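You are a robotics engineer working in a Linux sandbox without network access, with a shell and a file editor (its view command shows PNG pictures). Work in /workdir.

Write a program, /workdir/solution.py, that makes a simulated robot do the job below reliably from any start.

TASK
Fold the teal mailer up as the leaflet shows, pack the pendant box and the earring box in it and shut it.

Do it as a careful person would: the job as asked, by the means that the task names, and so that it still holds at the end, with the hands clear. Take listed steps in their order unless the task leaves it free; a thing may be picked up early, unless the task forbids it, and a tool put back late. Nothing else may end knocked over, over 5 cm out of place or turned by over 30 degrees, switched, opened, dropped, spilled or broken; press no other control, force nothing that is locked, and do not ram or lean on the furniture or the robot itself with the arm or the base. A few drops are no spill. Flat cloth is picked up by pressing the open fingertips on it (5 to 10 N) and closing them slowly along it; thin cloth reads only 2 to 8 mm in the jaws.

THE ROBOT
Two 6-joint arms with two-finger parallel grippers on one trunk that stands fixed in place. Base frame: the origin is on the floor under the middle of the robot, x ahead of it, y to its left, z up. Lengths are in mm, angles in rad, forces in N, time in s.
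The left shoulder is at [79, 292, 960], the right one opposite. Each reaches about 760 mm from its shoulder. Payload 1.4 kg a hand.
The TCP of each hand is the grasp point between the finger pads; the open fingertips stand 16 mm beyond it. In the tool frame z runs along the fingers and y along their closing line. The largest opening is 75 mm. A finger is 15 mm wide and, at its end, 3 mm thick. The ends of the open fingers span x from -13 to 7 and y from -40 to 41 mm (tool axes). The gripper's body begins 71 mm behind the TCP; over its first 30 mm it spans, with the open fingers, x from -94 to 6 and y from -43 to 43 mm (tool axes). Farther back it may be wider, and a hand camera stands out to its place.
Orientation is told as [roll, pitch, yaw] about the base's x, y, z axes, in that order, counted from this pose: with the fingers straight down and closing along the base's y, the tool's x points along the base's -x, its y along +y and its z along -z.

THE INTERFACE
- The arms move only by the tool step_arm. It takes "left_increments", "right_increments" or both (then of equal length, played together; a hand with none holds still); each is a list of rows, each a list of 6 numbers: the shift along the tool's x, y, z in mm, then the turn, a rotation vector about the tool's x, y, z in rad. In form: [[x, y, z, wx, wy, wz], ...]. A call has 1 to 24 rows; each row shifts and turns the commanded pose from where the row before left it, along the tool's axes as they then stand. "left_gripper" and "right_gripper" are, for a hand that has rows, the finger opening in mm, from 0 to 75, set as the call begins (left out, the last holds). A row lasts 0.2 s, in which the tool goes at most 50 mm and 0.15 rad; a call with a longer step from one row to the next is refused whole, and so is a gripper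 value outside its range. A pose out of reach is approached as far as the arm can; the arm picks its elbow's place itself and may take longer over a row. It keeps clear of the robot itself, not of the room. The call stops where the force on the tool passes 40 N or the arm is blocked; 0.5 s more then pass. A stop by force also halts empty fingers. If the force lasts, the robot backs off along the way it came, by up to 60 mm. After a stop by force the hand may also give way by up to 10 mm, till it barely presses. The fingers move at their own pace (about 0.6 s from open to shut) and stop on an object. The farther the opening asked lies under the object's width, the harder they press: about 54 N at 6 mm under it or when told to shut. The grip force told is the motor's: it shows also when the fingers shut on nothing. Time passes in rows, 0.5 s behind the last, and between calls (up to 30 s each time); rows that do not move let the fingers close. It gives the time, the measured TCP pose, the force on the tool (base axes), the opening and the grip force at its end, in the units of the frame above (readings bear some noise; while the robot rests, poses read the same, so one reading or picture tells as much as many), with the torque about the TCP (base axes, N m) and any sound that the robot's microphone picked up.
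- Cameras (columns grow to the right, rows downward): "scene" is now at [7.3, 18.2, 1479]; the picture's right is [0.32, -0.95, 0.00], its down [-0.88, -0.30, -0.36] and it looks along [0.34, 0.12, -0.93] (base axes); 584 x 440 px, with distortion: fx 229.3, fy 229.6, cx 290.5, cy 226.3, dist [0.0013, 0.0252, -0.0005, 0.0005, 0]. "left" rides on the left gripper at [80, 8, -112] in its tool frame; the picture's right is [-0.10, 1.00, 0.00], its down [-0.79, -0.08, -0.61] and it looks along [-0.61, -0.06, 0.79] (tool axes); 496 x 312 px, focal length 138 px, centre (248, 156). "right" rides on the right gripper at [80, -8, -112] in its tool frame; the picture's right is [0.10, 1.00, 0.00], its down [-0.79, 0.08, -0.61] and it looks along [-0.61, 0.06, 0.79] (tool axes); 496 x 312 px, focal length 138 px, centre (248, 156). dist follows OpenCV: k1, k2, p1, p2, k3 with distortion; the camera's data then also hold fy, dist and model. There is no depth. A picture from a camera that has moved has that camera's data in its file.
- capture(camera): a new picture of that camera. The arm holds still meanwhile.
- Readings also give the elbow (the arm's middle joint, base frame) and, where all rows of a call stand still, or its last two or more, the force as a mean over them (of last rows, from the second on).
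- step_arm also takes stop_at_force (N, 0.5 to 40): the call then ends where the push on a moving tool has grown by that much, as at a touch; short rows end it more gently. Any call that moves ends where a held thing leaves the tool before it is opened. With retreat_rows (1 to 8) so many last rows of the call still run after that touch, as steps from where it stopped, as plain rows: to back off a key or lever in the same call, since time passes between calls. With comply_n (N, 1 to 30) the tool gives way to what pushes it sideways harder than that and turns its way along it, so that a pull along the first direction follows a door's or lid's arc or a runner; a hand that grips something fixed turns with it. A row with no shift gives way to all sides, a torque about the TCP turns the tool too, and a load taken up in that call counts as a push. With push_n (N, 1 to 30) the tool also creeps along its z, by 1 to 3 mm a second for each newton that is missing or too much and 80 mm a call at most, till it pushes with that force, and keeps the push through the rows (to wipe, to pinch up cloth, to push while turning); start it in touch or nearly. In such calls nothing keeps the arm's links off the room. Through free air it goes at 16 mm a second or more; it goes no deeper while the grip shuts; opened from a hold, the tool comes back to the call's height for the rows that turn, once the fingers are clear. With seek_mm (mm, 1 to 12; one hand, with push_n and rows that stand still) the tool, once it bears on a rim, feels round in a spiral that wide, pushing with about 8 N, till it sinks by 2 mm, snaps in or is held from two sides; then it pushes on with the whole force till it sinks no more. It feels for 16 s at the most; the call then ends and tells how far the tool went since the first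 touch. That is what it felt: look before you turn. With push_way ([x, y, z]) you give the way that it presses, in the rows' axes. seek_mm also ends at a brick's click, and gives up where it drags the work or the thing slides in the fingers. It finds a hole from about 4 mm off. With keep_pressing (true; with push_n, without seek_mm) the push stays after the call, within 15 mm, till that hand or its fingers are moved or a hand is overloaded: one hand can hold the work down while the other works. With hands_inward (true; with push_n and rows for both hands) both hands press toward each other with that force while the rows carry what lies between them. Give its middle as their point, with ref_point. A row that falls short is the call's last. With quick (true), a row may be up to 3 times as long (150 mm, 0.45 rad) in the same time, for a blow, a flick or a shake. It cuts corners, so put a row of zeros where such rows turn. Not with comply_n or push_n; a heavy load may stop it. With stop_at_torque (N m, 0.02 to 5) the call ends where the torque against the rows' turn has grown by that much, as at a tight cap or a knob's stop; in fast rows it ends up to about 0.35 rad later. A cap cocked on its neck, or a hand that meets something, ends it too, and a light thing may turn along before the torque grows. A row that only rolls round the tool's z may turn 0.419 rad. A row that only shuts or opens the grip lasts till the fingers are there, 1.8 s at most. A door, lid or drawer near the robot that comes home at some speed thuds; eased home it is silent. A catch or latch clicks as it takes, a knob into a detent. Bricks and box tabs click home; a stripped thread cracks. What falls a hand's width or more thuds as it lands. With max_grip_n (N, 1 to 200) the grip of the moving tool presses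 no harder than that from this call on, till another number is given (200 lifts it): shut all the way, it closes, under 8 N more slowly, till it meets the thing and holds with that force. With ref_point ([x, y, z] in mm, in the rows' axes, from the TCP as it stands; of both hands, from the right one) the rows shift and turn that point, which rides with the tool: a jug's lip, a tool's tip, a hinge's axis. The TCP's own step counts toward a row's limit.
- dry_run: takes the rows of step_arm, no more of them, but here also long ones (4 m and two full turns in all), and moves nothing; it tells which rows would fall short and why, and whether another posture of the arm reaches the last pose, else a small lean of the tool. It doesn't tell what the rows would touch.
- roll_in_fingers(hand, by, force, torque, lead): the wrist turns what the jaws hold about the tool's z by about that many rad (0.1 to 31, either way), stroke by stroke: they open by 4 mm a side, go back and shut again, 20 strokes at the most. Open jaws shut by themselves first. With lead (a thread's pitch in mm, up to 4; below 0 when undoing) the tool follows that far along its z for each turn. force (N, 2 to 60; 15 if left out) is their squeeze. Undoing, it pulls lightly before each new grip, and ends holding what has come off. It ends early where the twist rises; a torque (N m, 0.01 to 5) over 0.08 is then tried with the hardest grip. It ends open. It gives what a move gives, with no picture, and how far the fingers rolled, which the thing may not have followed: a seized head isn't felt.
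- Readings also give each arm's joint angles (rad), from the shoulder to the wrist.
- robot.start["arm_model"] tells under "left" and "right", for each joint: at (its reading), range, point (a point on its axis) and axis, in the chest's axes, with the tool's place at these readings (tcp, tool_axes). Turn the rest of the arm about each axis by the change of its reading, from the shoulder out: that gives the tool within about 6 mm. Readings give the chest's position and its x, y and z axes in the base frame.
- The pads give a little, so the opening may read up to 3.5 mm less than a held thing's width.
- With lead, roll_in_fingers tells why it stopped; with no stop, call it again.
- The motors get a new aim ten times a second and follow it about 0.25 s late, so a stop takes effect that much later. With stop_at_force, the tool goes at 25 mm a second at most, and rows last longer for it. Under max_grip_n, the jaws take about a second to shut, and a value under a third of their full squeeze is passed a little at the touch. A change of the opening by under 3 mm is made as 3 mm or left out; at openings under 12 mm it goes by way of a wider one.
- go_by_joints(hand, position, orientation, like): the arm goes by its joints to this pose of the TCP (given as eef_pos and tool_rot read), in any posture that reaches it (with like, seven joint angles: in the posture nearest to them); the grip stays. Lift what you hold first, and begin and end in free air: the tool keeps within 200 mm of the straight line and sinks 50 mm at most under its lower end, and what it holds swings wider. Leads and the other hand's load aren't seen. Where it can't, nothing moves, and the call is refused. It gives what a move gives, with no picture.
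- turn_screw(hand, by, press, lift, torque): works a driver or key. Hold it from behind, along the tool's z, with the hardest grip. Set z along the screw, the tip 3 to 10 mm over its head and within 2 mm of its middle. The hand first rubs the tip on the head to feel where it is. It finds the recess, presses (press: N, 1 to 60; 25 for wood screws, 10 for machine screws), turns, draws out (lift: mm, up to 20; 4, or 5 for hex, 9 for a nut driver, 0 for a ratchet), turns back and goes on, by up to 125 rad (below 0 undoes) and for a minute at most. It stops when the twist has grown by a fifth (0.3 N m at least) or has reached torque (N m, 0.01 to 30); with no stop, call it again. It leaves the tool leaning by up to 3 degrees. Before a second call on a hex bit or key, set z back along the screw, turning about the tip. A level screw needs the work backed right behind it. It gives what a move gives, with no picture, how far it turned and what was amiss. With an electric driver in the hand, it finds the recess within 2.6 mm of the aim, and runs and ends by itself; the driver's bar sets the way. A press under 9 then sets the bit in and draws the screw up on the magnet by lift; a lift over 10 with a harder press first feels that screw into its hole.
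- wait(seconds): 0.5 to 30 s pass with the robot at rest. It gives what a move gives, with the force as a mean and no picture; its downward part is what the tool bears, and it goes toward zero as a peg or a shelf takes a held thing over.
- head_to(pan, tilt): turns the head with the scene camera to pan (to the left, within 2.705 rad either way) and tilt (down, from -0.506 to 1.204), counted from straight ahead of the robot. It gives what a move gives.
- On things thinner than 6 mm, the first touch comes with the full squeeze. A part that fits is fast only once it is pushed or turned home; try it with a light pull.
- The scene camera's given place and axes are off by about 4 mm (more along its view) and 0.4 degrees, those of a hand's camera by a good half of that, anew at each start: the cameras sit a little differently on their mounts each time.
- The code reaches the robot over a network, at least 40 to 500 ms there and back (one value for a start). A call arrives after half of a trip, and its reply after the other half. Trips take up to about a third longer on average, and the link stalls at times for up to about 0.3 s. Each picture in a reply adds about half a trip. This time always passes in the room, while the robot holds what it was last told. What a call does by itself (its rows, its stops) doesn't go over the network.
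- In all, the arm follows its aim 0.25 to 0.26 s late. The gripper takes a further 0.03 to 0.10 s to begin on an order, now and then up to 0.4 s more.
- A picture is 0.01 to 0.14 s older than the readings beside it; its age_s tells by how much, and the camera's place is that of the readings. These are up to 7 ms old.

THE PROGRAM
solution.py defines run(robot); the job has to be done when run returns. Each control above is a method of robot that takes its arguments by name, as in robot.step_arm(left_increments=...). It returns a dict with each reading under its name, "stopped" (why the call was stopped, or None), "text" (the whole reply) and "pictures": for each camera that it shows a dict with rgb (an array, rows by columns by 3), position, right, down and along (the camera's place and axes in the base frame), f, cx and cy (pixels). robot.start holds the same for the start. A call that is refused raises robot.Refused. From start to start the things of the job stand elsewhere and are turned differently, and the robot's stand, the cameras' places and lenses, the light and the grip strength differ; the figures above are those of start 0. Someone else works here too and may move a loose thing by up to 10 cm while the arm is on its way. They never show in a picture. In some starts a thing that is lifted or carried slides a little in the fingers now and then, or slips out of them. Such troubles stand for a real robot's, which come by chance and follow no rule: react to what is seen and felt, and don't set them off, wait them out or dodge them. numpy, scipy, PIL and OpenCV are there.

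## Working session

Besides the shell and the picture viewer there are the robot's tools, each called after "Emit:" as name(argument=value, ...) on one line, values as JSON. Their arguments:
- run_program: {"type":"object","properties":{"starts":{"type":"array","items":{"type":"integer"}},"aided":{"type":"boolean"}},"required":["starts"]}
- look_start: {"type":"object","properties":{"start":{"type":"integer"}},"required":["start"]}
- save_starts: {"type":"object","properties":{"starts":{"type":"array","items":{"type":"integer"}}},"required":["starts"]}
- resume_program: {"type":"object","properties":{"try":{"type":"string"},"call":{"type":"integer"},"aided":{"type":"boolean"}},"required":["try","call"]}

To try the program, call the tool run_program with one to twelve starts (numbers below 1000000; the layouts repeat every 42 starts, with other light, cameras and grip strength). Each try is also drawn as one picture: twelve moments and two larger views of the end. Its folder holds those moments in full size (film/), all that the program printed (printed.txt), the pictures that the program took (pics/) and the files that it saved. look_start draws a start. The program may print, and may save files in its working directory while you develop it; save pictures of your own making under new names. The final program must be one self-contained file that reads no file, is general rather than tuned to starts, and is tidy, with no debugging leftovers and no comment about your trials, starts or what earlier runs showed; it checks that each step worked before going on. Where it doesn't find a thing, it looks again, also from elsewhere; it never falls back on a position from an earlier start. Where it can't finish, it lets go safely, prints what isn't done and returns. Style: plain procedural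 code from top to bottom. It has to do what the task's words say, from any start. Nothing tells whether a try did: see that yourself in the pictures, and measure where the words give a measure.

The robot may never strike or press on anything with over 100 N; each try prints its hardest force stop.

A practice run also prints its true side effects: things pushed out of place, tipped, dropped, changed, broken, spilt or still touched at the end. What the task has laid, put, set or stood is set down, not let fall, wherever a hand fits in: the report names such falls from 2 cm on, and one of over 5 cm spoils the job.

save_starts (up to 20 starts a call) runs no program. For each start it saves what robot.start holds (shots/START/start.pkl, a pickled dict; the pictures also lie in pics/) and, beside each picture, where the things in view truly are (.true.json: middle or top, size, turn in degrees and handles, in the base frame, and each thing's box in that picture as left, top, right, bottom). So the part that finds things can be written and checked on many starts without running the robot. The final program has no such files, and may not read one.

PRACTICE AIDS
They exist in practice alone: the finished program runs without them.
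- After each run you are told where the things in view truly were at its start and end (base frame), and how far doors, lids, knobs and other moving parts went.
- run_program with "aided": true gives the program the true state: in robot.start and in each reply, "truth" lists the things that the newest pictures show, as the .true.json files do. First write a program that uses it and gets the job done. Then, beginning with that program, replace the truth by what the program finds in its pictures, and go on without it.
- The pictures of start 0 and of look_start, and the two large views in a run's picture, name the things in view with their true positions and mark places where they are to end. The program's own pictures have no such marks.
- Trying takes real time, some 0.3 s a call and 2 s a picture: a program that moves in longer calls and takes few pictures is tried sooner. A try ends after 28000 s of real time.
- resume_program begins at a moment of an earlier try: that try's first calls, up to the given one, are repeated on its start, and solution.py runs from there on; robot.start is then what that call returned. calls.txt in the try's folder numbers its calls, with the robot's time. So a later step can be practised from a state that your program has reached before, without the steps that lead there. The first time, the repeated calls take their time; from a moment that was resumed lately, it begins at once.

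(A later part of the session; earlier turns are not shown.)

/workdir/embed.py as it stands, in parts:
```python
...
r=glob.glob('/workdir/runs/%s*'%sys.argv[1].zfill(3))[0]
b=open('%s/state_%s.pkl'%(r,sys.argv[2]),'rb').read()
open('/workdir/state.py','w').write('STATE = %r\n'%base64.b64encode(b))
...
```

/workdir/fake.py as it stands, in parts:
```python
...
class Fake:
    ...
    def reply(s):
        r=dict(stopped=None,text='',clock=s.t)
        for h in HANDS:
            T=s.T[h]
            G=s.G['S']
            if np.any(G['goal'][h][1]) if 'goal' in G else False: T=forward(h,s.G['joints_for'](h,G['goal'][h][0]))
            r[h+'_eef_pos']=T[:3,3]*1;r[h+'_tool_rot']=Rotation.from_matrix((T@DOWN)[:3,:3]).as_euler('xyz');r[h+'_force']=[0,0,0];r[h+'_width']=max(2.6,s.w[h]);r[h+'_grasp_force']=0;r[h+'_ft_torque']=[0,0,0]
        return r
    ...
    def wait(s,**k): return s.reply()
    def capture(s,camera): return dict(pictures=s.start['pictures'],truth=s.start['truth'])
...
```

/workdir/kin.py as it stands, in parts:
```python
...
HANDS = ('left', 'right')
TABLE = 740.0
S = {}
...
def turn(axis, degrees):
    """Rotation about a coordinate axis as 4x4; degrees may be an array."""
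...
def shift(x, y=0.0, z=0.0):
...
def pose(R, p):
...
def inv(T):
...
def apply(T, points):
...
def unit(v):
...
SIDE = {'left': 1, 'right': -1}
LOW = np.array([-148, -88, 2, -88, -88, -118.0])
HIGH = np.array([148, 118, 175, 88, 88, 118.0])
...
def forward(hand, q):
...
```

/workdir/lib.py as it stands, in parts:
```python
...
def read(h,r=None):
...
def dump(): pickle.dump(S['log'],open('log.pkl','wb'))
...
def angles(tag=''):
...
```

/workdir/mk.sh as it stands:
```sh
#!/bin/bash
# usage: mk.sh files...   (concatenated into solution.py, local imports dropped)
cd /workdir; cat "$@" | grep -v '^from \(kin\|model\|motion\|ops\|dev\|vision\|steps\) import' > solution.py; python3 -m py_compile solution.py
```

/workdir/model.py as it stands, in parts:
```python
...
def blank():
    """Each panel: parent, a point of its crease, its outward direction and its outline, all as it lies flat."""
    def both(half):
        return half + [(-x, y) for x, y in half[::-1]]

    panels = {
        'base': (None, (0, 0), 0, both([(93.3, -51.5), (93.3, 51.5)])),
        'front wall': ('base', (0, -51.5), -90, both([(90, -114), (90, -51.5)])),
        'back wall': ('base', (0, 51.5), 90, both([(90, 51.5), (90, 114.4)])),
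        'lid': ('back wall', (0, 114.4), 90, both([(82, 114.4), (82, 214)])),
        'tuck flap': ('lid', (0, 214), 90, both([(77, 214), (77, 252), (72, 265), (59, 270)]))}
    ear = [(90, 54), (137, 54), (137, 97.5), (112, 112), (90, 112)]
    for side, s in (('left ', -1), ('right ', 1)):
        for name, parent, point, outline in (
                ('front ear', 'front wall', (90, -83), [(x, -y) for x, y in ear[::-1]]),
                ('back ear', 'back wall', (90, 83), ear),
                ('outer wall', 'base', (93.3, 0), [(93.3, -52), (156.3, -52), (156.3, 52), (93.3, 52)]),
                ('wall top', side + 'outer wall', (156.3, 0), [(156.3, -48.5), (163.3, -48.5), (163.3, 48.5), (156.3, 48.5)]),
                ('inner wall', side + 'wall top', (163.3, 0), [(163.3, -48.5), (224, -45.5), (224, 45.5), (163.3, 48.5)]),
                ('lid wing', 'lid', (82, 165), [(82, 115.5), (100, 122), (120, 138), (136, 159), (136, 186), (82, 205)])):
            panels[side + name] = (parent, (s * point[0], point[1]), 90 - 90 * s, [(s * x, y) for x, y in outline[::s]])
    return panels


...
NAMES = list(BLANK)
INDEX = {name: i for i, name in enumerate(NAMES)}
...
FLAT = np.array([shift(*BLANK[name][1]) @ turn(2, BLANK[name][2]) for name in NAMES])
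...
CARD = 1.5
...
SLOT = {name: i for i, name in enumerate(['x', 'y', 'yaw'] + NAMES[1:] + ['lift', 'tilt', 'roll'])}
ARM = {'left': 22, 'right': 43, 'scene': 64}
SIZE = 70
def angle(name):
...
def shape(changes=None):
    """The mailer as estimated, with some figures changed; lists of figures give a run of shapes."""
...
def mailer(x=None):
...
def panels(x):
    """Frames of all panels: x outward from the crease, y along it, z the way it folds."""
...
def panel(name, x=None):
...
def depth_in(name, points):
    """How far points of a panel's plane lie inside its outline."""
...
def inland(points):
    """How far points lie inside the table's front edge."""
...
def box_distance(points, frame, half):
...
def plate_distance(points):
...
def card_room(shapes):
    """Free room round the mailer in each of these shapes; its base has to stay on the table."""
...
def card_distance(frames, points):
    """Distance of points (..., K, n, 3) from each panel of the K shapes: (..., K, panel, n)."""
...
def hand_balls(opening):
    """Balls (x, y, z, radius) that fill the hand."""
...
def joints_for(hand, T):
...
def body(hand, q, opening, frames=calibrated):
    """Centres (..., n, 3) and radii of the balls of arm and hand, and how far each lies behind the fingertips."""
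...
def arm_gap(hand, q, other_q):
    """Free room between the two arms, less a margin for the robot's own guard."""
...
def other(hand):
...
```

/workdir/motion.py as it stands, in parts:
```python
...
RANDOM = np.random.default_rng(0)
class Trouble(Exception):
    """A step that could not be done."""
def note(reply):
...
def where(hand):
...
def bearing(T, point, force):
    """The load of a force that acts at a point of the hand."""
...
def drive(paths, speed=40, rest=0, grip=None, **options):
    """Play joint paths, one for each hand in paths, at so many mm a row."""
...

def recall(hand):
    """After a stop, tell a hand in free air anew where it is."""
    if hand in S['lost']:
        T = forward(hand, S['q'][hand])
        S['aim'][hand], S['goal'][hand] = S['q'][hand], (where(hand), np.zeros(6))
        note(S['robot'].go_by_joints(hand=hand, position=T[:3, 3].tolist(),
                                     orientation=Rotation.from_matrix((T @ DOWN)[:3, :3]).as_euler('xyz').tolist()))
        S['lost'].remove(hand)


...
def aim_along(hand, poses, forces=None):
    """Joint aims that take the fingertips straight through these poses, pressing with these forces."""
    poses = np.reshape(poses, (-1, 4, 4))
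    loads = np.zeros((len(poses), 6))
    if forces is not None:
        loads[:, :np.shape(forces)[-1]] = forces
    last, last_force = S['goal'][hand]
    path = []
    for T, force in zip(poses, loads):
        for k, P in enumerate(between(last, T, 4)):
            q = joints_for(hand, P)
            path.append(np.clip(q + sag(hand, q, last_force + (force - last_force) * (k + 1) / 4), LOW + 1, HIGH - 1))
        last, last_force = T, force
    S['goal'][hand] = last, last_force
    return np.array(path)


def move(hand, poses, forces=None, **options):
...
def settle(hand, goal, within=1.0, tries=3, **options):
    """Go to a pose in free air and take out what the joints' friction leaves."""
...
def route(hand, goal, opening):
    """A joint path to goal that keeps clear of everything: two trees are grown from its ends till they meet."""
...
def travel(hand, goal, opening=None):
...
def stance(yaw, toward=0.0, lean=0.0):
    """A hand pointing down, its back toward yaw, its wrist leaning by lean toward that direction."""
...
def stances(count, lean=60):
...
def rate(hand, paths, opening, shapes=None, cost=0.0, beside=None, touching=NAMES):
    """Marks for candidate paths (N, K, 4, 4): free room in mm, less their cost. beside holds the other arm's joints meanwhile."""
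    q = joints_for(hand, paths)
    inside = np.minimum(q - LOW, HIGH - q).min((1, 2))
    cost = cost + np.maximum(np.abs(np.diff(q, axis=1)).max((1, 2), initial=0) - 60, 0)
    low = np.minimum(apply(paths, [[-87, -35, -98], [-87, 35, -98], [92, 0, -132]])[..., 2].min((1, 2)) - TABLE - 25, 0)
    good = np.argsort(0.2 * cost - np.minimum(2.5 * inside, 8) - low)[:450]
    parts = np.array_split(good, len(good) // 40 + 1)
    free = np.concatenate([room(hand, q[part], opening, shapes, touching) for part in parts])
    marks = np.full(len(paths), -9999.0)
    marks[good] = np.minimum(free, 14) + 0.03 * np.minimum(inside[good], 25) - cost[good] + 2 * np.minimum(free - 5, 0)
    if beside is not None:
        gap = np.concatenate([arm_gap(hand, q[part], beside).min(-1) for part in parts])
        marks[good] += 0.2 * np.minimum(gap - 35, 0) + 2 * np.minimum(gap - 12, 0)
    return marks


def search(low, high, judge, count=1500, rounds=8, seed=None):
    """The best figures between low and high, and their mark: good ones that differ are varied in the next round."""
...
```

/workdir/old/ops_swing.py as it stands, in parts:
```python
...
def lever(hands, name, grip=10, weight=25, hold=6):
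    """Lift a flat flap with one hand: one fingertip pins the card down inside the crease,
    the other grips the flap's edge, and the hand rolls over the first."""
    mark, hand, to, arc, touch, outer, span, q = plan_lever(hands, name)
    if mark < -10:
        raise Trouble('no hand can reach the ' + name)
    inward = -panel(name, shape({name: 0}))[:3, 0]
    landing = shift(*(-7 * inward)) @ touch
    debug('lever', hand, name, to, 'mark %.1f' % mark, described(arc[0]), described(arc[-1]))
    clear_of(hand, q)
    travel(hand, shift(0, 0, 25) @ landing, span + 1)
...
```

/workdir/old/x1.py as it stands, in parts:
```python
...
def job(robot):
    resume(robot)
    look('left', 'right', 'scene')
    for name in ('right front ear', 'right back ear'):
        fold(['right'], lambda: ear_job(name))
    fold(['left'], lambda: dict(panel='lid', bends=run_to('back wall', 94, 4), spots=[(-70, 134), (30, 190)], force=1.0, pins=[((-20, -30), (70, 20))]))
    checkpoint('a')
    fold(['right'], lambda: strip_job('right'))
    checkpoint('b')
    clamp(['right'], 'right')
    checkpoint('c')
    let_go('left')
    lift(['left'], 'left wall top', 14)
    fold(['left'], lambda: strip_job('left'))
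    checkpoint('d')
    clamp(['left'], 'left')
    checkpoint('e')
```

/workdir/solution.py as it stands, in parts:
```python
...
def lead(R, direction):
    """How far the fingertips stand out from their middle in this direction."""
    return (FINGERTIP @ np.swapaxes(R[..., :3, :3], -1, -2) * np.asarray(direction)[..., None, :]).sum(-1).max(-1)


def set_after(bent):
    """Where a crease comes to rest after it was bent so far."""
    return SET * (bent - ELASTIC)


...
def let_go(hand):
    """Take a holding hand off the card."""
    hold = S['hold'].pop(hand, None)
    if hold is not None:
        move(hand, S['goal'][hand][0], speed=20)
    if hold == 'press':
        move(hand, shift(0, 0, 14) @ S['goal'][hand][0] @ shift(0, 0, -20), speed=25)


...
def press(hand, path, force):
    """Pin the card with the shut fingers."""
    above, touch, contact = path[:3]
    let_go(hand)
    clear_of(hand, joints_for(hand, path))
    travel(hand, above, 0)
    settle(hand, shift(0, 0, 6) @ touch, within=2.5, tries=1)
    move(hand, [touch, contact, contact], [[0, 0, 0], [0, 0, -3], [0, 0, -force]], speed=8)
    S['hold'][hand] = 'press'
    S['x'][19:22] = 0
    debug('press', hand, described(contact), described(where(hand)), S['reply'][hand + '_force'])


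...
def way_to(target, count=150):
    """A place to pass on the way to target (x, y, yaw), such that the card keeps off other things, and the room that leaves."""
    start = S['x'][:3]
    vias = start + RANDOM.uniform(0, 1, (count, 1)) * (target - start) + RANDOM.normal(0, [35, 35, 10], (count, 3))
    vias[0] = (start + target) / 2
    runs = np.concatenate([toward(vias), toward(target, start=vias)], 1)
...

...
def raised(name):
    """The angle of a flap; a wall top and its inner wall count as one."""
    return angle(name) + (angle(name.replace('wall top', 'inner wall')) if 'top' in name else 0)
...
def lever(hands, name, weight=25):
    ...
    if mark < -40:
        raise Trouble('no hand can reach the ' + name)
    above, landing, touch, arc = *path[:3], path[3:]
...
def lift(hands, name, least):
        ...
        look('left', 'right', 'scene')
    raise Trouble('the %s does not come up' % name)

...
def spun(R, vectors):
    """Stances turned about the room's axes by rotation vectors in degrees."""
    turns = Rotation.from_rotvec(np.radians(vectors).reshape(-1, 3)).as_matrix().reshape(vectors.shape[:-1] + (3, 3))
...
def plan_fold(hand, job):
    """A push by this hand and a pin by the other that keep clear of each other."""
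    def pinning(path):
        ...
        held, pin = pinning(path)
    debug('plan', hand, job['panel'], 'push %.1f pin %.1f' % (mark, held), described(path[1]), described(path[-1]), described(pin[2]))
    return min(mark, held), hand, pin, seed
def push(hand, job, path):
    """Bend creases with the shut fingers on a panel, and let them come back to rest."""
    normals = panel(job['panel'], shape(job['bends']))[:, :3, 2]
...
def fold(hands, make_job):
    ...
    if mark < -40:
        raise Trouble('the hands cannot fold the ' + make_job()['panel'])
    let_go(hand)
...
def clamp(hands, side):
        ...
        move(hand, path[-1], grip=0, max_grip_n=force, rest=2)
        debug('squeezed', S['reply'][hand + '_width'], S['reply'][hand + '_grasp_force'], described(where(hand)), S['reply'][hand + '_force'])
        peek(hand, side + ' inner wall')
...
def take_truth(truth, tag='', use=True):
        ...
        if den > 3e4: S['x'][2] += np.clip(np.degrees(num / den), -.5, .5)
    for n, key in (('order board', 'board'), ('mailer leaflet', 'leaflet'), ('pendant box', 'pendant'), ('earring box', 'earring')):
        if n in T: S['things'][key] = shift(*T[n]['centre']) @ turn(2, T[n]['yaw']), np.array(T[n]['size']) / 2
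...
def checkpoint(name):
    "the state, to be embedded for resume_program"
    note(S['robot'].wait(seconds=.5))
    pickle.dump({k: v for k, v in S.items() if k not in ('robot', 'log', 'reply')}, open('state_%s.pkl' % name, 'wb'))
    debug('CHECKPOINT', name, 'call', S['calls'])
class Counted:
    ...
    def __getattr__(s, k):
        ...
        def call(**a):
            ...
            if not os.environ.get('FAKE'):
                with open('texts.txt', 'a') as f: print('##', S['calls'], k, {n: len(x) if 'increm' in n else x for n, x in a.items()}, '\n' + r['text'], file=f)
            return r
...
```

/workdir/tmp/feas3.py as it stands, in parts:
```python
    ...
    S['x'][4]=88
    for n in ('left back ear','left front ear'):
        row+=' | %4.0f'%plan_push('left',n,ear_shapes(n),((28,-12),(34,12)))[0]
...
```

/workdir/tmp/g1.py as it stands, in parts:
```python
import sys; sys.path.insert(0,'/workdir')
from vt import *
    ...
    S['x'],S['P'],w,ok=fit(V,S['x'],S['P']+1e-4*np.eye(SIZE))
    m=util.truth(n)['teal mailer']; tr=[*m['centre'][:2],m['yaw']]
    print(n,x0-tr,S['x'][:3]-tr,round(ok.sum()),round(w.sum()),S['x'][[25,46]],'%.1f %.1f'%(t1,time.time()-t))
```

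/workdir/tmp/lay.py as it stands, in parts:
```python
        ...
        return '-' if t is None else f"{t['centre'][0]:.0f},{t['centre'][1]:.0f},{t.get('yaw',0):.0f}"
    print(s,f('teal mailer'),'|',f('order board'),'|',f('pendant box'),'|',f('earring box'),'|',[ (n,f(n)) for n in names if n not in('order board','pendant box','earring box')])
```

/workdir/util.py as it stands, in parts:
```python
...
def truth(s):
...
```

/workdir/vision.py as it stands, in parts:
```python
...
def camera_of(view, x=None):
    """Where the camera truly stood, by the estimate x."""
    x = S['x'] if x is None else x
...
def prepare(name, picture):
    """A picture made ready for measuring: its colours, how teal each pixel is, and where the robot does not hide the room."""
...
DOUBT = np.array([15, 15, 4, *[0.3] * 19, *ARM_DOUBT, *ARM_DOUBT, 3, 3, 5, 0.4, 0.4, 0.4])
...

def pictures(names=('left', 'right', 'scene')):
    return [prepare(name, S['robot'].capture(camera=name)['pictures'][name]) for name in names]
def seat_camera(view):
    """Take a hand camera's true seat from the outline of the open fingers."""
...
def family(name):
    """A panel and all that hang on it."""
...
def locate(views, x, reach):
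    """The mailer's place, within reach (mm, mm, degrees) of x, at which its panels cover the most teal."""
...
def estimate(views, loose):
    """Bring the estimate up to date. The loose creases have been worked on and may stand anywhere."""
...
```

```bash
cd /workdir; cp ops.py old/ops_c7.py; cp dev.py old/dev_c7.py; cp motion.py old/motion_c7.py
python3 - <<'E'
k=open('kin.py').read()
k=k.replace("LOW = np.array([-148, -88, 2, -88, -88, -118.0])","LOW = np.array([-148, -88, 41, -88, -88, -118.0])  # a straighter elbow lets the hand lag behind its readings")
open('kin.py','w').write(k)
m=open('motion.py').read()
m=m.replace("last_force + (force - last_force) * (k + 1) / 4), LOW + 1, HIGH - 1))","last_force + (force - last_force) * (k + 1) / 4), LOW + [1, 1, -12, 1, 1, 1], HIGH - 1))")
m=m.replace("""    recall(hand)
    path = route(""","""    recall(hand)
    S['x'][ARM[hand] + 15:ARM[hand] + 21] = 0
    path = route(""")
m=m.replace("initial=0) - 60, 0)\n","initial=0) - 60, 0) + 0.15 * np.maximum(56 - q[..., 2].min(1), 0)\n")
open('motion.py','w').write(m)
E
cat > ops.py <<'E'
from vision import *


# ---------------------------------------------------------------- holding and sliding the card

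FINGERTIP = np.array([(x, y, 0) for x in (-6, 6) for y in (-2.6, 2.6)])
ELASTIC = 14.5  # degrees that a crease bends before it takes a set
SET = 0.625  # the share of a further bend that stays


def look(*loose):
    estimate(pictures(), loose)
    report(loose)


def lead(R, direction):
    """How far the fingertips stand out from their middle in this direction."""
    return (FINGERTIP @ np.swapaxes(R[..., :3, :3], -1, -2) * np.asarray(direction)[..., None, :]).sum(-1).max(-1)


def set_after(bent):
    """Where a crease comes to rest after it was bent so far."""
    return SET * (bent - ELASTIC)


def pause(seconds):
    drive({hand: S['aim'][hand] for hand in HANDS}, rest=int(5 * seconds))


def home(hand):
    return pose(stance(-35 * SIDE[hand]), [300, 320 * SIDE[hand], 970])


def let_go(hand):
    """Take a holding hand off the card."""
    if S['hold'].pop(hand, None):
        move(hand, S['goal'][hand][0], speed=20)
        move(hand, shift(0, 0, 14) @ S['goal'][hand][0] @ shift(0, 0, -20), speed=25)


def park(hand):
    let_go(hand)
    if np.linalg.norm((S['goal'][hand][0] - home(hand))[:3, 3]) > 5:
        travel(hand, home(hand))


def approach(hand, path, opening):
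    """Bring a hand to the start of a path; the other goes home if it is idle and stands in the way."""
    let_go(hand)
    if other(hand) not in S['hold'] and arm_gap(hand, joints_for(hand, path), S['q'][other(hand)]).min() < 30:
        park(other(hand))
    travel(hand, path[0], opening)


def overlook(hand, point, away=130, unlike=()):
    """Point the open hand at a place, in a stance unlike those given."""
    R = stances(2500, 50)
    paths = pose(R, point - away * R[:, :3, 2])[:, None]
    cost = sum((3 * np.exp(np.trace(T[:3, :3].T @ R[:, :3, :3], axis1=1, axis2=2) - 2) for T in unlike), 2 * R[:, 2, 2])
    approach(hand, paths[rate(hand, paths, 75, None, cost, S['q'][other(hand)], ()).argmax()], 75)
    return where(hand)


def lying():
    """The panels that lie flat on the table."""
    return [name for name, frame in zip(NAMES, panels(shape({'tilt': 0}))) if frame[2, 2] > 0.996 and frame[2, 3] < TABLE + 8]


def pin_paths(figures, shapes):
    """The shut fingers come down on a spot of the flat card and stay on it through these shapes."""
    R = stance(*figures.T[:3])
    spots = np.c_[figures[:, 3:], 2 * CARD + lead(R, [0, 0, -1])]
    contact = np.stack([pose(R, apply(frame, spots)) for frame in mailer(shapes)], 1)
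    return np.concatenate([shift(0, 0, 14) @ contact[:, :1] @ shift(0, 0, -15), contact], 1)


def plan_pin(hand, spots, shapes, beside=None, apart=None):
    """The best way to pin the card within spots (low, high), clear of these shapes and of the other arm's joints meanwhile."""
    shapes, flat = np.vstack([shape(), shapes]), lying()
    beside = None if beside is None else np.vstack([beside[:1], beside[:1], beside])

    def judge(figures):
        paths, spot = pin_paths(figures, shapes), np.c_[figures[:, 3:], 0 * figures[:, 0]]
        inside = np.max([depth_in(name, apply(inv(FLAT[INDEX[name]]), spot)) for name in flat], 0)
        cost = 0.04 * figures[:, 2] + np.maximum(13 - inside, 0) + np.maximum(20 - inland(paths[..., :3, 3]).min(1), 0)
        if apart is None:
            cost += 0.04 * np.abs(figures[:, 3:] - np.mean(spots, 0)).sum(1)
        else:
            cost += 0.15 * np.maximum(200 - np.linalg.norm(figures[:, 3:] - apart, axis=1), 0)
        return rate(hand, paths, 0, np.vstack([shape(), shapes]), cost, beside, flat)

    figures, mark = search([-270, -270, 0, *spots[0]], [180, 180, 70, *spots[1]], judge, 1000, 7)
    return mark, figures


def pin(hand, figures, force):
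    """Pin the card with the shut fingers."""
    approach(hand, pin_paths(figures[None], shape()[None])[0], 0)
    look()
    contact = pin_paths(figures[None], shape()[None])[0, 1]
    settle(hand, shift(0, 0, 6) @ contact, within=2.5, tries=1)
    move(hand, [contact] * 3, [[0, 0, 0], [0, 0, -3], [0, 0, -force]], speed=8)
    S['hold'][hand] = 'pin'
    S['x'][19:22] = 0
    debug('pin', hand, described(contact), described(where(hand)), S['reply'][hand + '_force'])


def toward(target, count=5, start=None):
    x = np.linspace(S['x'][:3] if start is None else start, target, count, axis=-2)
    return shape({'x': x[..., 0], 'y': x[..., 1], 'yaw': x[..., 2]})


def way_to(target, count=150):
    """A place to pass on the way to target (x, y, yaw), such that the card keeps off other things, and the room that leaves."""
    start = S['x'][:3]
    vias = start + RANDOM.uniform(0, 1, (count, 1)) * (target - start) + RANDOM.normal(0, [35, 35, 10], (count, 3))
    vias[0] = (start + target) / 2
    runs = np.concatenate([toward(vias), toward(target, start=vias)], 1)
    gone = np.cumsum(np.linalg.norm(np.diff(runs[..., :3], axis=1) * [1, 1, 3], axis=2), 1)
    free = (card_room(runs[:, 1:]) - np.minimum(card_room(shape()) + 0.2 * gone, 25)).min(1)
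    best = np.argmax(np.minimum(free, 0) - 0.05 * gone[:, -1])
    return vias[best], free[best]


def slide(target, weight=8):
    """Slide the card to another place (x, y, yaw) under both hands."""
    target = np.array(target, float)
    via, free = way_to(target)
    run, anywhere = np.vstack([toward(via, 3), toward(target, 3, via)[1:]]), ((-150, -105), (150, 205))
    first, right = plan_pin('right', anywhere, run, apart=(-70, 40))
    second, left = plan_pin('left', anywhere, run, joints_for('right', pin_paths(right[None], run)[0, 1:]), right[3:])
    debug('slide', target, via, free, first, second)
    let_go('left')
    pin('right', right, weight)
    pin('left', left, weight)
    for place in (via, target, target, target):
        paths = {}
        for hand in HANDS:
            track = apply(mailer(toward(place)) @ inv(mailer()), where(hand)[:3, 3])
            track[:, 2] = S['goal'][hand][0][2, 3]
            pull = 0.4 * weight * unit(np.gradient(track, axis=0)) - [0, 0, weight]
            paths[hand] = aim_along(hand, pose(S['goal'][hand][0], track), pull)
        drive(paths, speed=14)
        S['x'][:3] = place
        look('x', 'y', 'yaw')
        if np.linalg.norm((S['x'][:3] - target) * [1, 1, 3]) < 15:
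            break
    for hand in HANDS:
        S['goal'][hand] = pose(S['goal'][hand][0], [*where(hand)[:2, 3], S['goal'][hand][0][2, 3]]), S['goal'][hand][1]
        let_go(hand)


# ---------------------------------------------------------------- lifting a flat flap

# For each flap that is lifted by a lever: how far out its edge lies, and the stretches of that edge where it may be gripped.
EDGES = {'front wall': (62.5, [(-74, -26), (26, 74)]), 'left lid wing': (54, [(-11, -4)]),
         'left inner wall': (67.7, [(-36, -27), (27, 36)]), 'right inner wall': (67.7, [(-36, -27), (27, 36)])}


def raised(name):
    """The angle of a flap; a wall top and its inner wall count as one."""
    return angle(name) + (angle(name.replace('inner wall', 'wall top')) if 'inner' in name else 0)


def lever_paths(name, figures):
    """The open hand comes down astride a flap and rolls over its inner fingertip. Gives the paths and the flap's angles."""
    length, stretches = EDGES[name]
    hinged = name.replace('inner wall', 'wall top')
    F, first, span = panel(hinged, shape({hinged: 0, 'tilt': 0})), max(raised(name), 0), min(length + 11.5, 74)
    along, way, pitch, late, to = figures.T
    along, way = np.interp(along, np.sort(np.r_[0:len(stretches), 1:len(stretches) + 1]), np.ravel(stretches)), np.sign(way)
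    bent = np.radians(np.linspace(first, to, 7, axis=1))
    x, z = length * np.cos(bent) + CARD * np.sin(bent) + span - length, length * np.sin(bent) - CARD * np.cos(bent) - CARD
    roll = np.degrees(np.arctan2(z, x) - np.clip(z[:, :1] - 4, 0, 9) / span)
    pitch = pitch[:, None] + (late - pitch)[:, None] * np.linspace(0, 1, 7) ** 2
    inner = F @ shift(length - span, along[:, None], CARD + 6 * np.abs(np.sin(np.radians(pitch))))
    arc = inner @ turn(1, -roll) @ shift(np.hypot(x, z) / 2) @ turn(0, pitch) @ stance(90 * way)[:, None]
    outer = shift(0, -way * span / 2, 0)
    touch = arc[:, 0] @ outer @ turn(0, -4 * way) @ inv(outer)
    landing = shift(*(7 * F[:3, 0])) @ touch
    return np.concatenate([np.stack([shift(0, 0, 25) @ landing, landing, touch], 1), arc], 1), outer[:, :3, 3], np.degrees(bent)


def plan_lever(hand, name):
    first = max(raised(name), 0)
    most = 50 if first < 6 else 75

    def judge(figures):
        paths, outer, bent = lever_paths(name, figures)
        along, way, pitch, late, to = figures.T
        cost = 0.3 * np.abs(pitch) + 0.1 * np.abs(late) + 0.3 * (most - to) + np.abs(along % 1 - 0.5)
        cost += np.maximum(14 - inland((paths[:, 1] @ shift(*outer.T))[:, :3, 3]), 0)
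        shapes = shape({name: bent[np.argmax(to), [0, 0, 0, *range(7)]] - first + angle(name), 'tilt': 0})
        return rate(hand, paths, 2 * abs(outer[0, 1]) + 1, shapes, cost)

    figures, mark = search((0, -1, -6, -30, min(first + 30, 60)), (len(EDGES[name][1]), 1, 6, 30, most), judge, 300, 5)
    return mark, hand, figures


def lever(name, hand, figures, weight=25):
    """Lift a flat flap with one hand: one fingertip pins the card down inside the crease,
    the other grips the flap's edge, and the hand rolls over the first."""
    path, outer, bent = (part[0] for part in lever_paths(name, figures[None]))
    span, down = 2 * abs(outer[1]), np.array([0, 0, -weight])
    approach(hand, path, span + 1)
    look()
    path, outer, bent = (part[0] for part in lever_paths(name, figures[None]))
    above, landing, touch, arc = *path[:3], path[3:]
    inward, flat = unit((touch - landing)[:3, 3]), bent[0] < 6
    debug('lever', hand, name, bent[-1], described(arc[0]), described(arc[-1]))
    settle(hand, shift(0, 0, 7) @ landing, within=2, tries=1)
    loads = [bearing(touch, outer, np.multiply(force, flat)) for force in ([0, 0, 0], [0, 0, -5], inward * 2 - [0, 0, 4])]
    move(hand, [landing, landing, shift(*(2 * inward)) @ touch], loads, speed=5)
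    off = (where(hand) - touch)[:3, 3]
    debug('touch', off, described(where(hand)), S['reply'][hand + '_force'])
    arc = shift(*(off * [1, 1, 0] - 2 * inward)) @ arc
    move(hand, arc[0], bearing(arc[0], -outer * (0.3 if flat else 1), down), speed=6)
    move(hand, arc[0], bearing(arc[0], -outer * (0.9 if flat else 1), down), grip=span - 15, max_grip_n=14 if flat else 9, speed=1, rest=2)
    debug('gripped', S['reply'][hand + '_width'], S['reply'][hand + '_grasp_force'], described(where(hand)))
    loads = np.array([bearing(T, -outer, down) for T in arc])
    move(hand, arc[1], loads[1], speed=1.5)
    move(hand, arc[2:], loads[2:], speed=7, rest=8, max_grip_n=12 if flat else 9)
    debug('rolled', S['reply'][hand + '_width'], described(where(hand)), described(arc[-1]))
    peek(hand, name)
    rest = max(set_after(bent[-1] - 8), bent[0])
    back = np.arange(5, np.abs(bent - rest - 5).argmin() - 1, -1)
    move(hand, arc[back], loads[back], speed=7)
    move(hand, arc[back[-1]], loads[back[-1]] / 2, grip=span + 1, max_grip_n=200)
    here = shift(0, 0, 14) @ arc[back[-1]]
    move(hand, [here, shift(0, 0, 10) @ here @ shift(0, 0, -30)], speed=8)
    S['x'][SLOT[name]] += rest - bent[0]
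    look(name)


def lift(name, least):
    for _ in range(6):
        if raised(name) > least:
            return
        mark, hand, figures = max((plan_lever(hand, name) for hand in HANDS), key=lambda plan: plan[0])
        debug('mark', mark)
        if mark < -15:
            raise Trouble('no hand can reach the ' + name)
        lever(name, hand, figures)
    raise Trouble('the %s does not come up' % name)


# ---------------------------------------------------------------- bending creases by pushing
# A job tells the panel to push, the spots on the flat blank where to push it and where to pin the mailer meanwhile,
# the run of the creases' angles (the first is the one to be set) and the force that they take.

def spun(R, vectors):
    """Stances turned about the room's axes by rotation vectors in degrees."""
    turns = Rotation.from_rotvec(np.radians(vectors).reshape(-1, 3)).as_matrix().reshape(vectors.shape[:-1] + (3, 3))
    return pose(turns @ R[..., :3, :3], np.zeros(3))


def push_paths(job, figures):
    """Paths that lead the shut fingers against a panel's outer face through the job's shapes, from a place clear of it.
    Also gives how much nearer than their tips the fingers come to the panel farther back."""
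    name, f = job['panel'], figures[:, None]
    frames = panel(name, shape(job['bends']))
    t = np.linspace(0, 1, len(frames))[:, None]
    spin = np.degrees(Rotation.from_matrix(frames[1:, :3, :3] @ np.swapaxes(frames[:-1, :3, :3], 1, 2)).as_rotvec())
    spin = np.cumsum(np.vstack([np.zeros(3), spin]), 0)
    R = spun(stance(f[..., 0], f[..., 1], f[..., 2]), f[..., 3:4] * spin + f[..., 4:7] * t + f[..., 7:10] * 4 * t * (1 - t))
    spots = apply(inv(FLAT[INDEX[name]]), np.c_[figures[:, 10:12], 0 * figures[:, 0]])[:, None] - t * [job.get('drag', 0), 0, 0]
    local = inv(frames) @ pose(R, (frames @ shift(spots[..., 0], spots[..., 1]))[..., :3, 3])
    balls = hand_balls(0)[:42]
    centres = apply(local, balls[:, :3])
    outside = np.maximum(-depth_in(name, centres), 0) * (np.arange(len(balls)) >= 6)
    depth = np.where(outside < balls[:, 3], centres[..., 2] + CARD + np.sqrt(np.maximum(balls[:, 3] ** 2 - outside ** 2, 0)), 0)
    paths = frames @ shift(0, 0, -depth.max(-1)) @ local
    entry = mailer()[:3, :3] @ job['entry'] if 'entry' in job else -12 * frames[0, :3, 2]
    paths = np.concatenate([shift(*entry) @ paths[:, :1], paths], 1)
    sunk = np.maximum(TABLE + 2 + lead(paths, [0, 0, -1]) - paths[..., 2, 3], 0)
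    paths[..., 2, 3] += sunk
    return paths, np.maximum((depth - 0.1 * balls[:, 2]).max(-1) - depth[..., :6].max(-1), sunk[:, 1:])


def plan_push(hand, job, beside=None, seed=None):
    """The best way for the shut fingers to do a job."""
    shapes = np.vstack([shape({'tilt': 0}), shape(job['bends'])])
    low, high = np.sort(job['spots'], 0)

    def judge(figures):
        paths, flank = push_paths(job, figures)
        cost = 0.6 * np.maximum(flank.max(1) - job.get('flank', 6), 0) + 0.01 * np.abs(figures[:, 4:10]).sum(1)
        cost += 0.03 * np.abs(figures[:, 10:] - (low + high) / 2).sum(1)
        return rate(hand, paths, 0, shapes, cost, beside, family(job['panel']))

    figures, mark = search([-270, -270, 0, 0, *[-40] * 3, *[-20] * 3, *low], [180, 180, 88, 1, *[40] * 3, *[20] * 3, *high], judge, 2500, 12, seed)
    return mark, figures


def plan_fold(hand, job):
    """A push by this hand and a pin by the other that keep clear of each other."""
    def pinning(figures):
        beside = joints_for(hand, push_paths(job, figures[None])[0][0, 1:])
        return max((plan_pin(other(hand), spots, shape(job['bends']), beside) for spots in job['pins']), key=lambda plan: plan[0])

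    mark, figures = plan_push(hand, job)
    held, holder = pinning(figures)
    if held < min(mark, 5):
        mark, figures = plan_push(hand, job, joints_for(other(hand), pin_paths(holder[None], shape()[None])[0, 1]), figures)
        held, holder = pinning(figures)
    debug('plan', hand, job['panel'], 'push %.1f pin %.1f' % (mark, held))
    return min(mark, held), hand, holder, figures


def push(hand, make_job, figures):
    """Bend creases with the shut fingers on a panel, and let them come back to rest."""
    approach(hand, push_paths(make_job(), figures[None])[0][0], 0)
    look()
    job = make_job()
    entry, *path = push_paths(job, figures[None])[0][0]
    path, normals = np.array(path), panel(job['panel'], shape(job['bends']))[:, :3, 2]
    crease, bent = next(iter(job['bends'].items()))
    rest = max(set_after(bent[-1]), angle(crease))
    debug('push', hand, described(entry), described(path[0]), described(path[len(path) // 2]), described(path[-1]))
    settle(hand, entry, within=2.5, tries=2)
    for steps in np.array_split(np.arange(len(bent)), 3):
        move(hand, path[steps], job['force'] * normals[steps] * (steps[:, None] > 0), speed=10)
        debug('pushed', int(bent[steps[-1]]), described(where(hand)))
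        peek(hand, crease)
    pause(job.get('hold', 2))
    steps = np.arange(len(bent) - 2, max(np.searchsorted(bent, rest - 4) - 2, -1), -1)
    move(hand, path[steps], job['force'] * normals[steps] * np.maximum(bent[steps, None] - rest, 0) / (bent[-1] - rest), speed=10)
    move(hand, shift(*(-6 * normals[steps[-1]])) @ path[steps[-1]] @ shift(0, 0, -15), speed=20)
    S['x'][SLOT[crease]] = rest
    look(crease)


def fold(hands, make_job):
    """One hand pins the mailer, the other does the job."""
    mark, hand, holder, figures = max((plan_fold(hand, make_job()) for hand in hands), key=lambda plan: plan[0])
    if mark < -25:
        raise Trouble('the hands cannot fold the ' + make_job()['panel'])
    let_go(hand)
    pin(other(hand), holder, 23)
    push(hand, make_job, plan_push(hand, make_job(), S['q'][other(hand)], figures)[1])


def run_to(crease, most, least=0, count=8):
    return {crease: np.linspace(max(angle(crease), least), most, count), 'tilt': np.zeros(count)}


def riding(name, count=8):
    """The angles of a flap that rides on the fingers while they scoop under it."""
    return {name: np.linspace(max(angle(name), 42), max(angle(name), 30), count)}


def scoop_job():
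    return dict(panel='lid', bends=run_to('back wall', 108, 4) | riding('left lid wing'), spots=[(-98, 162), (-92, 176)], force=1.3,
                entry=(-52, 0, 0), pins=[((-60, -30), (40, 10))])


def back_job(most=145):
    return dict(panel='lid', bends=run_to('back wall', most), spots=[(-66, 134), (30, 156)], force=1.3, pins=[((100, -40), (150, 30))])


def front_job(most=138):
    return dict(panel='front wall', bends=run_to('front wall', most, 28), spots=[(-70, -106), (70, -97)], force=2.3, drag=10,
                entry=(0, -30, -2) if angle('front wall') < 45 else (0, -12, -4),
                pins=[((60, -10), (130, 30)), ((-130, -10), (-60, 30)), ((-60, 15), (60, 38))])


def ear_job(name, most=138):
    x, y = -SIDE[name.split()[0]], 1 if 'back' in name else -1
    return dict(panel=name, bends=run_to(name, most), spots=[(120 * x, 67 * y), (127 * x, 76 * y)], force=1.0, flank=1,
                pins=[((-50 - 20 * x, -35), (50 - 20 * x, 25))])


def side_job(side, most=98):
    x, outer = -SIDE[side], side + ' outer wall'
    job = dict(panel=outer, force=2.0, pins=[((-35 - 35 * x, -35), (35 - 35 * x, 25))])
    if angle(outer) > 30:
        return job | dict(bends=run_to(outer, most), spots=[(136 * x, -25), (144 * x, 25)])
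    return job | dict(bends=run_to(outer, most, 5) | riding(side + ' inner wall'), spots=[(172 * x, -25), (177 * x, 25)], drag=32, entry=(62 * x, 0, 0))


# ---------------------------------------------------------------- rolling a side wall

BITE = np.array([60, 60, 60, 60, 50, 45, 36, 25, 12])


def bite_paths(side, figures):
    """The open fingers lay the inner wall over with one tip and come down astride the outer wall. Also gives the card's shapes."""
    x = -SIDE[side]
    outer, top, inner = (side + name for name in (' outer wall', ' wall top', ' inner wall'))
    shapes = shape({outer: np.maximum([0, 0, 75, *[90] * 6], min(angle(outer), 90)), top: np.maximum([0, 0, 8, 14, 25, 35, 50, 70, 90], angle(top)),
                    inner: np.maximum([0, 0, 28, 45, 65, 80, 90, 90, 90], min(angle(inner), 90))})
    way, ahead, y, swing, roll = figures.T[:, :, None]
    early = np.array([1, 1, 1, 1, 0.6, 0.3, 0, 0, 0])
    R = mailer() @ turn(1, x * roll * early) @ turn(2, swing * early) @ turn(0, ahead) @ stance(90 * np.sign(way))
    tips = (panel(inner, shapes) @ shift(40, x * y, -np.array([16, 5, 5, 4, 3, 3, 2, 2, 2])))[..., :3, 3]
    return pose(R, tips - R[..., :3, 1] * np.sign(way)[..., None] * x * BITE[:, None] / 2), shapes


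def plan_bite(hand, side, beside=None):
    def judge(figures):
        paths, shapes = bite_paths(side, figures)
        cost = 0.1 * np.abs(figures[:, 1:] - [10, 0, 0, 38]).sum(1)
        touching = family(side + ' outer wall') + [side + ' front ear', side + ' back ear']
        return np.min([rate(hand, paths[:, part], BITE[part[-1]], shapes[part], cost, beside, touching) for part in ([0, 2, 3], [4, 5], [6, 7])], 0)

    figures, mark = search([-1, -30, -22, -20, 25], [1, 45, 22, 20, 50], judge, 300, 5)
    return mark, hand, figures


def bite(side):
    mark, hand, figures = max((plan_bite(hand, side) for hand in HANDS), key=lambda plan: plan[0])
    paths, shapes = bite_paths(side, figures[None])
    x = -SIDE[side]
    held, holder = plan_pin(other(hand), ((-35 - 35 * x, -35), (35 - 35 * x, 25)), shapes, joints_for(hand, paths[0]))
    debug('bite', hand, 'mark %.1f pin %.1f' % (mark, held), figures)
    let_go(hand)
    pin(other(hand), holder, 23)
    approach(hand, paths[0], BITE[0])
    look()
    path = bite_paths(side, figures[None])[0][0]
    settle(hand, path[0], within=2.5, tries=1)
    for T, opening in zip(path[1:], BITE[1:]):
        move(hand, T, speed=8, grip=opening, max_grip_n=12)
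        debug('biting', S['reply'][hand + '_width'], described(where(hand)), described(T))
        peek(hand, side + ' inner wall')
    for force in (12, 30):
        move(hand, path[-1], grip=0, max_grip_n=force, rest=2)
        debug('squeezed', S['reply'][hand + '_width'], S['reply'][hand + '_grasp_force'], described(where(hand)), S['reply'][hand + '_force'])
        peek(hand, side + ' inner wall')
    move(hand, path[-1], grip=26, max_grip_n=200)
    peek(hand, side + ' inner wall')
    move(hand, path[-1] @ shift(0, 0, -70), speed=10)
    S['x'][[SLOT[name] for name in family(side + ' outer wall')]] = 90
    look(*family(side + ' outer wall'))


def survey():
    """Find the flat blank, and learn from it where the hands and their cameras truly are."""
    views = [prepare(name, S['robot'].start['pictures'][name]) for name in ('left', 'right', 'scene')]
    S['x'] = locate(views, S['x'], np.array([260, 300, 180]))
    estimate(views, ())
    report(())
    seen = {hand: [] for hand in HANDS}
    for k, spot in enumerate((60, 0, 90)):
        for hand in HANDS:
            seen[hand].append(overlook(hand, apply(mailer(), [-SIDE[hand] * spot, 30 * SIDE[hand], 0]), 170 - 35 * k, seen[hand]))
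        views = pictures()
        for view in views[:2] if k == 0 else ():
            part, S['x'][part], S['P'][np.ix_(part, part)], weight = seat_camera(view)
            debug('seat', S['x'][part], weight)
        estimate(views, ())
        report(())
E
cat > dev.py <<'E'
from ops import *
import sys, pickle, os, time
np.set_printoptions(precision=1, suppress=True, linewidth=200)
FAKE = os.environ.get('FAKE')
def debug(*a): print('%6.1f' % S['reply']['clock'], *[round(x, 1) if isinstance(x, float) else x for x in a])
def described(T):
    T = inv(mailer()) @ T; u = -T[:3, 2]; lean = np.degrees(np.arccos(np.clip(u[2], -1, 1))); to = np.degrees(np.arctan2(u[1], u[0]))
    R = turn(2, to) @ turn(1, -lean) @ turn(2, -to) @ T
    return '(%.0f %.0f %.0f|y%.0f l%.0f>%.0f)' % (*T[:3, 3], np.degrees(np.arctan2(-R[1, 0], -R[0, 0])), lean, to)
def short(n): return ''.join(w[0] for w in n.split())
def changes():
    "what has truly changed since it was last told"
    out = []
    for n in NAMES[1:]:
        t = S['true'].get('teal mailer ' + n)
        if t and abs(t['now'] - S['told'].get(n, 0)) >= 1.5: S['told'][n] = t['now']; out.append('%s %.0f' % (short(n), t['now']))
    m = S['true'].get('teal mailer')
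    if m:
        p = np.array([*m['centre'], m['yaw'], m['tilt']])
        if np.abs(p - S['told'].get('at', 0)).max() >= 2: S['told']['at'] = p; out.append('at %d,%d,%d,%d t%d' % tuple(p))
    return ' '.join(out)
def report(loose):
    if FAKE or not S['true']: return
    bad = ['%s %.0f(%.0f)' % (short(n), angle(n), S['fresh']['teal mailer ' + n]['now']) for n in NAMES[1:] if 'teal mailer ' + n in S['fresh'] and abs(angle(n) - S['fresh']['teal mailer ' + n]['now']) > 4]
    m = S['true'].get('teal mailer'); c = changes()
    d = S['x'][:3] - [*m['centre'][:2], m['yaw']] if m else S['x'][:3] * 0
    moved = np.abs(d - S.get('offset', 99)).max() > 2.5
    if moved: S['offset'] = d
    if bad or c or moved or S['matched'].sum() < .65 * S['seen'].sum(): debug('  look %d/%d' % (S['matched'].sum(), S['seen'].sum()), c, 'off %s' % d if moved else '', 'WRONG ' + ' '.join(bad) if bad else '')
    S['log'].append(dict(tag='estimate', loose=loose, x=S['x'].copy(), P=S['P'].copy()))
    for n in NAMES[1:] if S.get('cheat') else ():
        t = S['fresh'].get('teal mailer ' + n)
        if t and abs(angle(n) - t['now']) > 6: S['x'][SLOT[n]] = t['now']
    S['fresh'] = {}
def true_things():
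    T = S['true']
    for n, key in (('order board', 'board'), ('mailer leaflet', 'leaflet'), ('pendant box', 'pendant'), ('earring box', 'earring')):
        if n in T: S['things'][key] = shift(*T[n]['centre']) @ turn(2, T[n]['yaw']), np.array(T[n]['size']) / 2
    if 'mailer leaflet' in T:
        t = T['mailer leaflet']
        S['things']['leaflet'] = shift(*t['centre']) @ turn(2, t['yaw']) @ turn(0, 54) @ shift(0, 0, -58), np.array([210, 164, 60.])
    if 'order board' not in T and 'pendant box' in T and 'earring box' in T and 'board' not in S['things']:
        a, b = np.array(T['pendant box']['centre']), np.array(T['earring box']['centre'])
        S['things']['board'] = shift(*(a + b)[:2] / 2, 746) @ turn(2, np.degrees(np.arctan2(*(a - b)[1::-1]))), np.array([100, 60, 6.])
def peek(hand, name):
    if FAKE or not S['true']: return
    S['fresh'] = {}; S['robot'].capture(camera=hand)
    if 'teal mailer ' + name not in S['fresh']: S['robot'].capture(camera='scene')
    if 'teal mailer ' + name not in S['fresh']: S['robot'].capture(camera=other(hand))
    c = changes()
    if c: print('         peek', c)
    S['fresh'] = {}
class Counted:
    def __init__(s, r): s.r = r
    def __getattr__(s, k):
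        v = getattr(s.r, k)
        if k in ('start', 'Refused'): return v
        def call(**a):
            S['calls'] += 1
            r = v(**a)
            if FAKE: return r
            with open('texts.txt', 'a') as f: print('##', S['calls'], k, {n: len(x) if 'increm' in n else x for n, x in a.items()}, '\n' + r['text'], file=f)
            for l in r['text'].split('\n'):
                if any(w in l.lower() for w in ('click', 'sound', 'thud')): debug('SOUND', l)
            if k == 'capture':
                new = {t['name']: t for t in r.get('truth') or []}; S['true'].update(new); S['fresh'].update(new)
                S['log'].append(dict(tag='pic', cam=a['camera'], pic=r['pictures'][a['camera']], truth=r.get('truth'), q=dict(S['q']), x=S['x'].copy(), seat=dict(S['seat']), r={k: v for k, v in S['reply'].items() if k != 'pictures'}))
            return r
        return call
if FAKE:
    def look(*loose): pass
def begin(robot):
    if not FAKE: sys.stdout = open('out.txt', 'w', buffering=1)
    S.update(robot=Counted(robot), calls=0, x=np.r_[380, 70, -45, np.zeros(SIZE - 3)], P=np.diag(DOUBT ** 2), things={}, hold={}, lost=set(), seat={}, edge=np.array([.707, .707, 270 * .707]), log=[], told={}, fresh={})
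    S['true'] = {t['name']: t for t in robot.start.get('truth') or []}
    note(robot.start)
    S['aim'] = dict(S['q']); S['goal'] = {h: (where(h), np.zeros(6)) for h in HANDS}
    S['opening'] = {h: float(round(S['reply'][h + '_width'])) for h in HANDS}
    true_things()
def checkpoint(name):
    "the state, to be embedded for resume_program"
    note(S['robot'].wait(seconds=.5)) if not S['hold'] else pause(.4)
    pickle.dump({k: v for k, v in S.items() if k not in ('robot', 'log', 'reply')}, open('state_%s.pkl' % name, 'wb'))
    debug('CHECKPOINT', name, 'call', S['calls'])
def resume(robot):
    import base64
    if not FAKE: sys.stdout = open('out.txt', 'w', buffering=1)
    S.update(pickle.loads(base64.b64decode(STATE)), robot=Counted(robot), log=[])
    if FAKE:
        robot.G = globals(); robot.T = {h: forward(h, S['aim'][h]) for h in HANDS}; robot.w = dict(S['opening']); note(robot.reply())
    else: note(robot.start)
def run(robot):
    t = time.time()
    try: job(robot)
    except Exception:
        import traceback; traceback.print_exc(file=sys.stdout)
    debug('END real %d cpu %d' % (time.time() - t, time.process_time()))
    if not FAKE: pickle.dump(S['log'], open('log.pkl', 'wb'))
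E
cat > off.py <<'E'
"offline planning: from off import *; load(run, name) or fresh(start)"
import os; os.environ['FAKE']='1'
import ops, dev, pickle, glob, builtins, util
from dev import *
import motion, model, vision
def load(run,name):
    S.update(pickle.load(open(glob.glob('/workdir/runs/%03d*/state_%s.pkl'%(run,name))[0],'rb'))); S['reply']={'clock':0,'text':''}
def fresh(n=15,things=True):
    class R: start=util.start(n)
    R.start['truth']=list(util.truth(n).values()); begin(R); m=S['true']['teal mailer']; S['x'][:3]=*m['centre'][:2],m['yaw']
    if not things: S['things']={}; S['edge']=np.array([1,0,0.])
for m in (ops,motion,vision): m.debug=lambda *a: None; m.described=described
def put(**k):
    for n,v in k.items():
        n={short(m):m for m in NAMES[1:]}.get(n,n); S['x'][SLOT[n]]=v
def why(hand,path,shapes,opening=0,touching=.3):
    q=joints_for(hand,path); c,r,b=body(hand,q,opening); slack=np.maximum(0,16-.3*b)*touching-r
    d=card_distance(panels(np.atleast_2d(shapes)),c)+slack
    k=np.unravel_index(d.argmin(),d.shape)
    lim=np.minimum(q-LOW,HIGH-q); j=np.unravel_index(lim.argmin(),lim.shape)
    return 'table %.0f card %.0f(%s step %d ball %d h%.0f) plate %.0f joint%d %.0f(step %d) '%((c[...,2]-TABLE+slack).min(),d.min(),short(NAMES[k[1]]),k[0],k[2],b[k[2]],(plate_distance(c)-r-12)[...,4:].min(),j[1],lim.min(),j[0])+' '.join('%s %.0f'%(n,(box_distance(c,*t)+slack).min()) for n,t in S['things'].items() if n in('board','leaflet'))
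E
cat > tmp/s1.py <<'E'
import sys; sys.path.insert(0,'/workdir')
from off import *
fresh(15,False)
def row(p):
    S['x'][:22]=0; S['x'][:3]=p; o=[]; t=time.time()
    for n in EDGES: m=max(plan_lever(h,n)[:2] for h in HANDS); o.append('%s %.0f%s'%(short(n),m[0],m[1][0]))
    put(fw=19,llw=19,liw=19,riw=19); o.append('| scoop %.0f'%plan_fold('left',scoop_job())[0])
    put(bw=57); o.append('back %.0f'%plan_fold('left',back_job())[0])
    put(bw=78); o.append('front %.0f %.0f'%tuple(plan_fold(h,front_job())[0] for h in HANDS))
    put(fw=76); o.append('| ears')
    for n in ('left front ear','left back ear','right front ear','right back ear'): o.append('%.0f'%plan_fold(n.split()[0],ear_job(n))[0]); put(**{n:75})
    for s in HANDS:
        o.append('| %s %.0f'%(s,plan_fold(s,side_job(s))[0])); put(**{s+' outer wall':52}); o.append('bite %.0f'%plan_bite(s,s)[0])
        put(**{n:90 for n in family(s+' outer wall')},fw=86,bw=86)
    print(p,*o,'t%d'%(time.time()-t),flush=True)
for p in eval(sys.argv[1]): row(p)
E
export OMP_NUM_THREADS=1; (python3 tmp/s1.py "[(370,0,-90),(410,0,-90),(390,40,-70)]" > tmp/o1 2>&1 &  python3 tmp/s1.py "[(390,80,-52),(380,20,-55),(410,90,-75)]" > tmp/o2 2>&1; wait); cat tmp/o1 tmp/o2
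```

```text
(370, 0, -90) fw 12r llw -313l liw 13l riw 13r | scoop 10 back 7 front -27 -26 | ears 6 11 6 11 | left 11 bite 3 | right 10 bite 3 t76
(410, 0, -90) fw 11l llw -328l liw 13l riw 13r | scoop 10 back 6 front -1 -3 | ears 10 10 12 10 | left 10 bite 3 | right 9 bite 3 t72
(390, 40, -70) fw 13l llw 8l liw 13l riw 13r | scoop 11 back 12 front 0 3 | ears 0 11 13 -19 | left 6 bite -4 | right 9 bite 2 t79
(390, 80, -52) fw 13l llw 11l liw 12l riw 11r | scoop 11 back 13 front 7 9 | ears -1 5 13 -4 | left -13 bite -25 | right 6 bite 2 t75
(380, 20, -55) fw 13l llw 10l liw 11l riw 13r | scoop 12 back 13 front 5 9 | ears -4 7 13 -3 | left -9 bite -16 | right 5 bite 3 t77
(410, 90, -75) fw 13l llw 4l liw 13l riw 13r | scoop 11 back 9 front 6 4 | ears 6 11 13 6 | left 10 bite 3 | right 7 bite 3 t66
```

```bash
cd /workdir; cat > x1.py <<'E'
from dev import *
def job(robot):
    begin(robot); S['cheat'] = True
    survey()
    debug('cal', S['x'][22:37], S['x'][43:58])
    slide((408, 88, -73))
    for n in ('right inner wall', 'left inner wall', 'front wall', 'left lid wing'): lift(n, 13)
    checkpoint('a')
    fold(['left'], scoop_job)
    fold(['left'], back_job)
    fold(HANDS, front_job)
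    checkpoint('b')
    for s in HANDS:
        for e in (' back ear', ' front ear'): fold([s], lambda: ear_job(s + e))
    checkpoint('c')
    fold(['left'], lambda: side_job('left'))
    checkpoint('d')
    bite('left')
    checkpoint('e')
E
./mk.sh kin.py model.py motion.py vision.py ops.py dev.py x1.py; cat > out.sh <<'E'
#!/bin/bash
cd /workdir; R=${2:-$(ls -d runs/* | tail -1)}; echo $R; cut -c1-${1:-200} $R/out.txt
E
```

```text
(no output)
```

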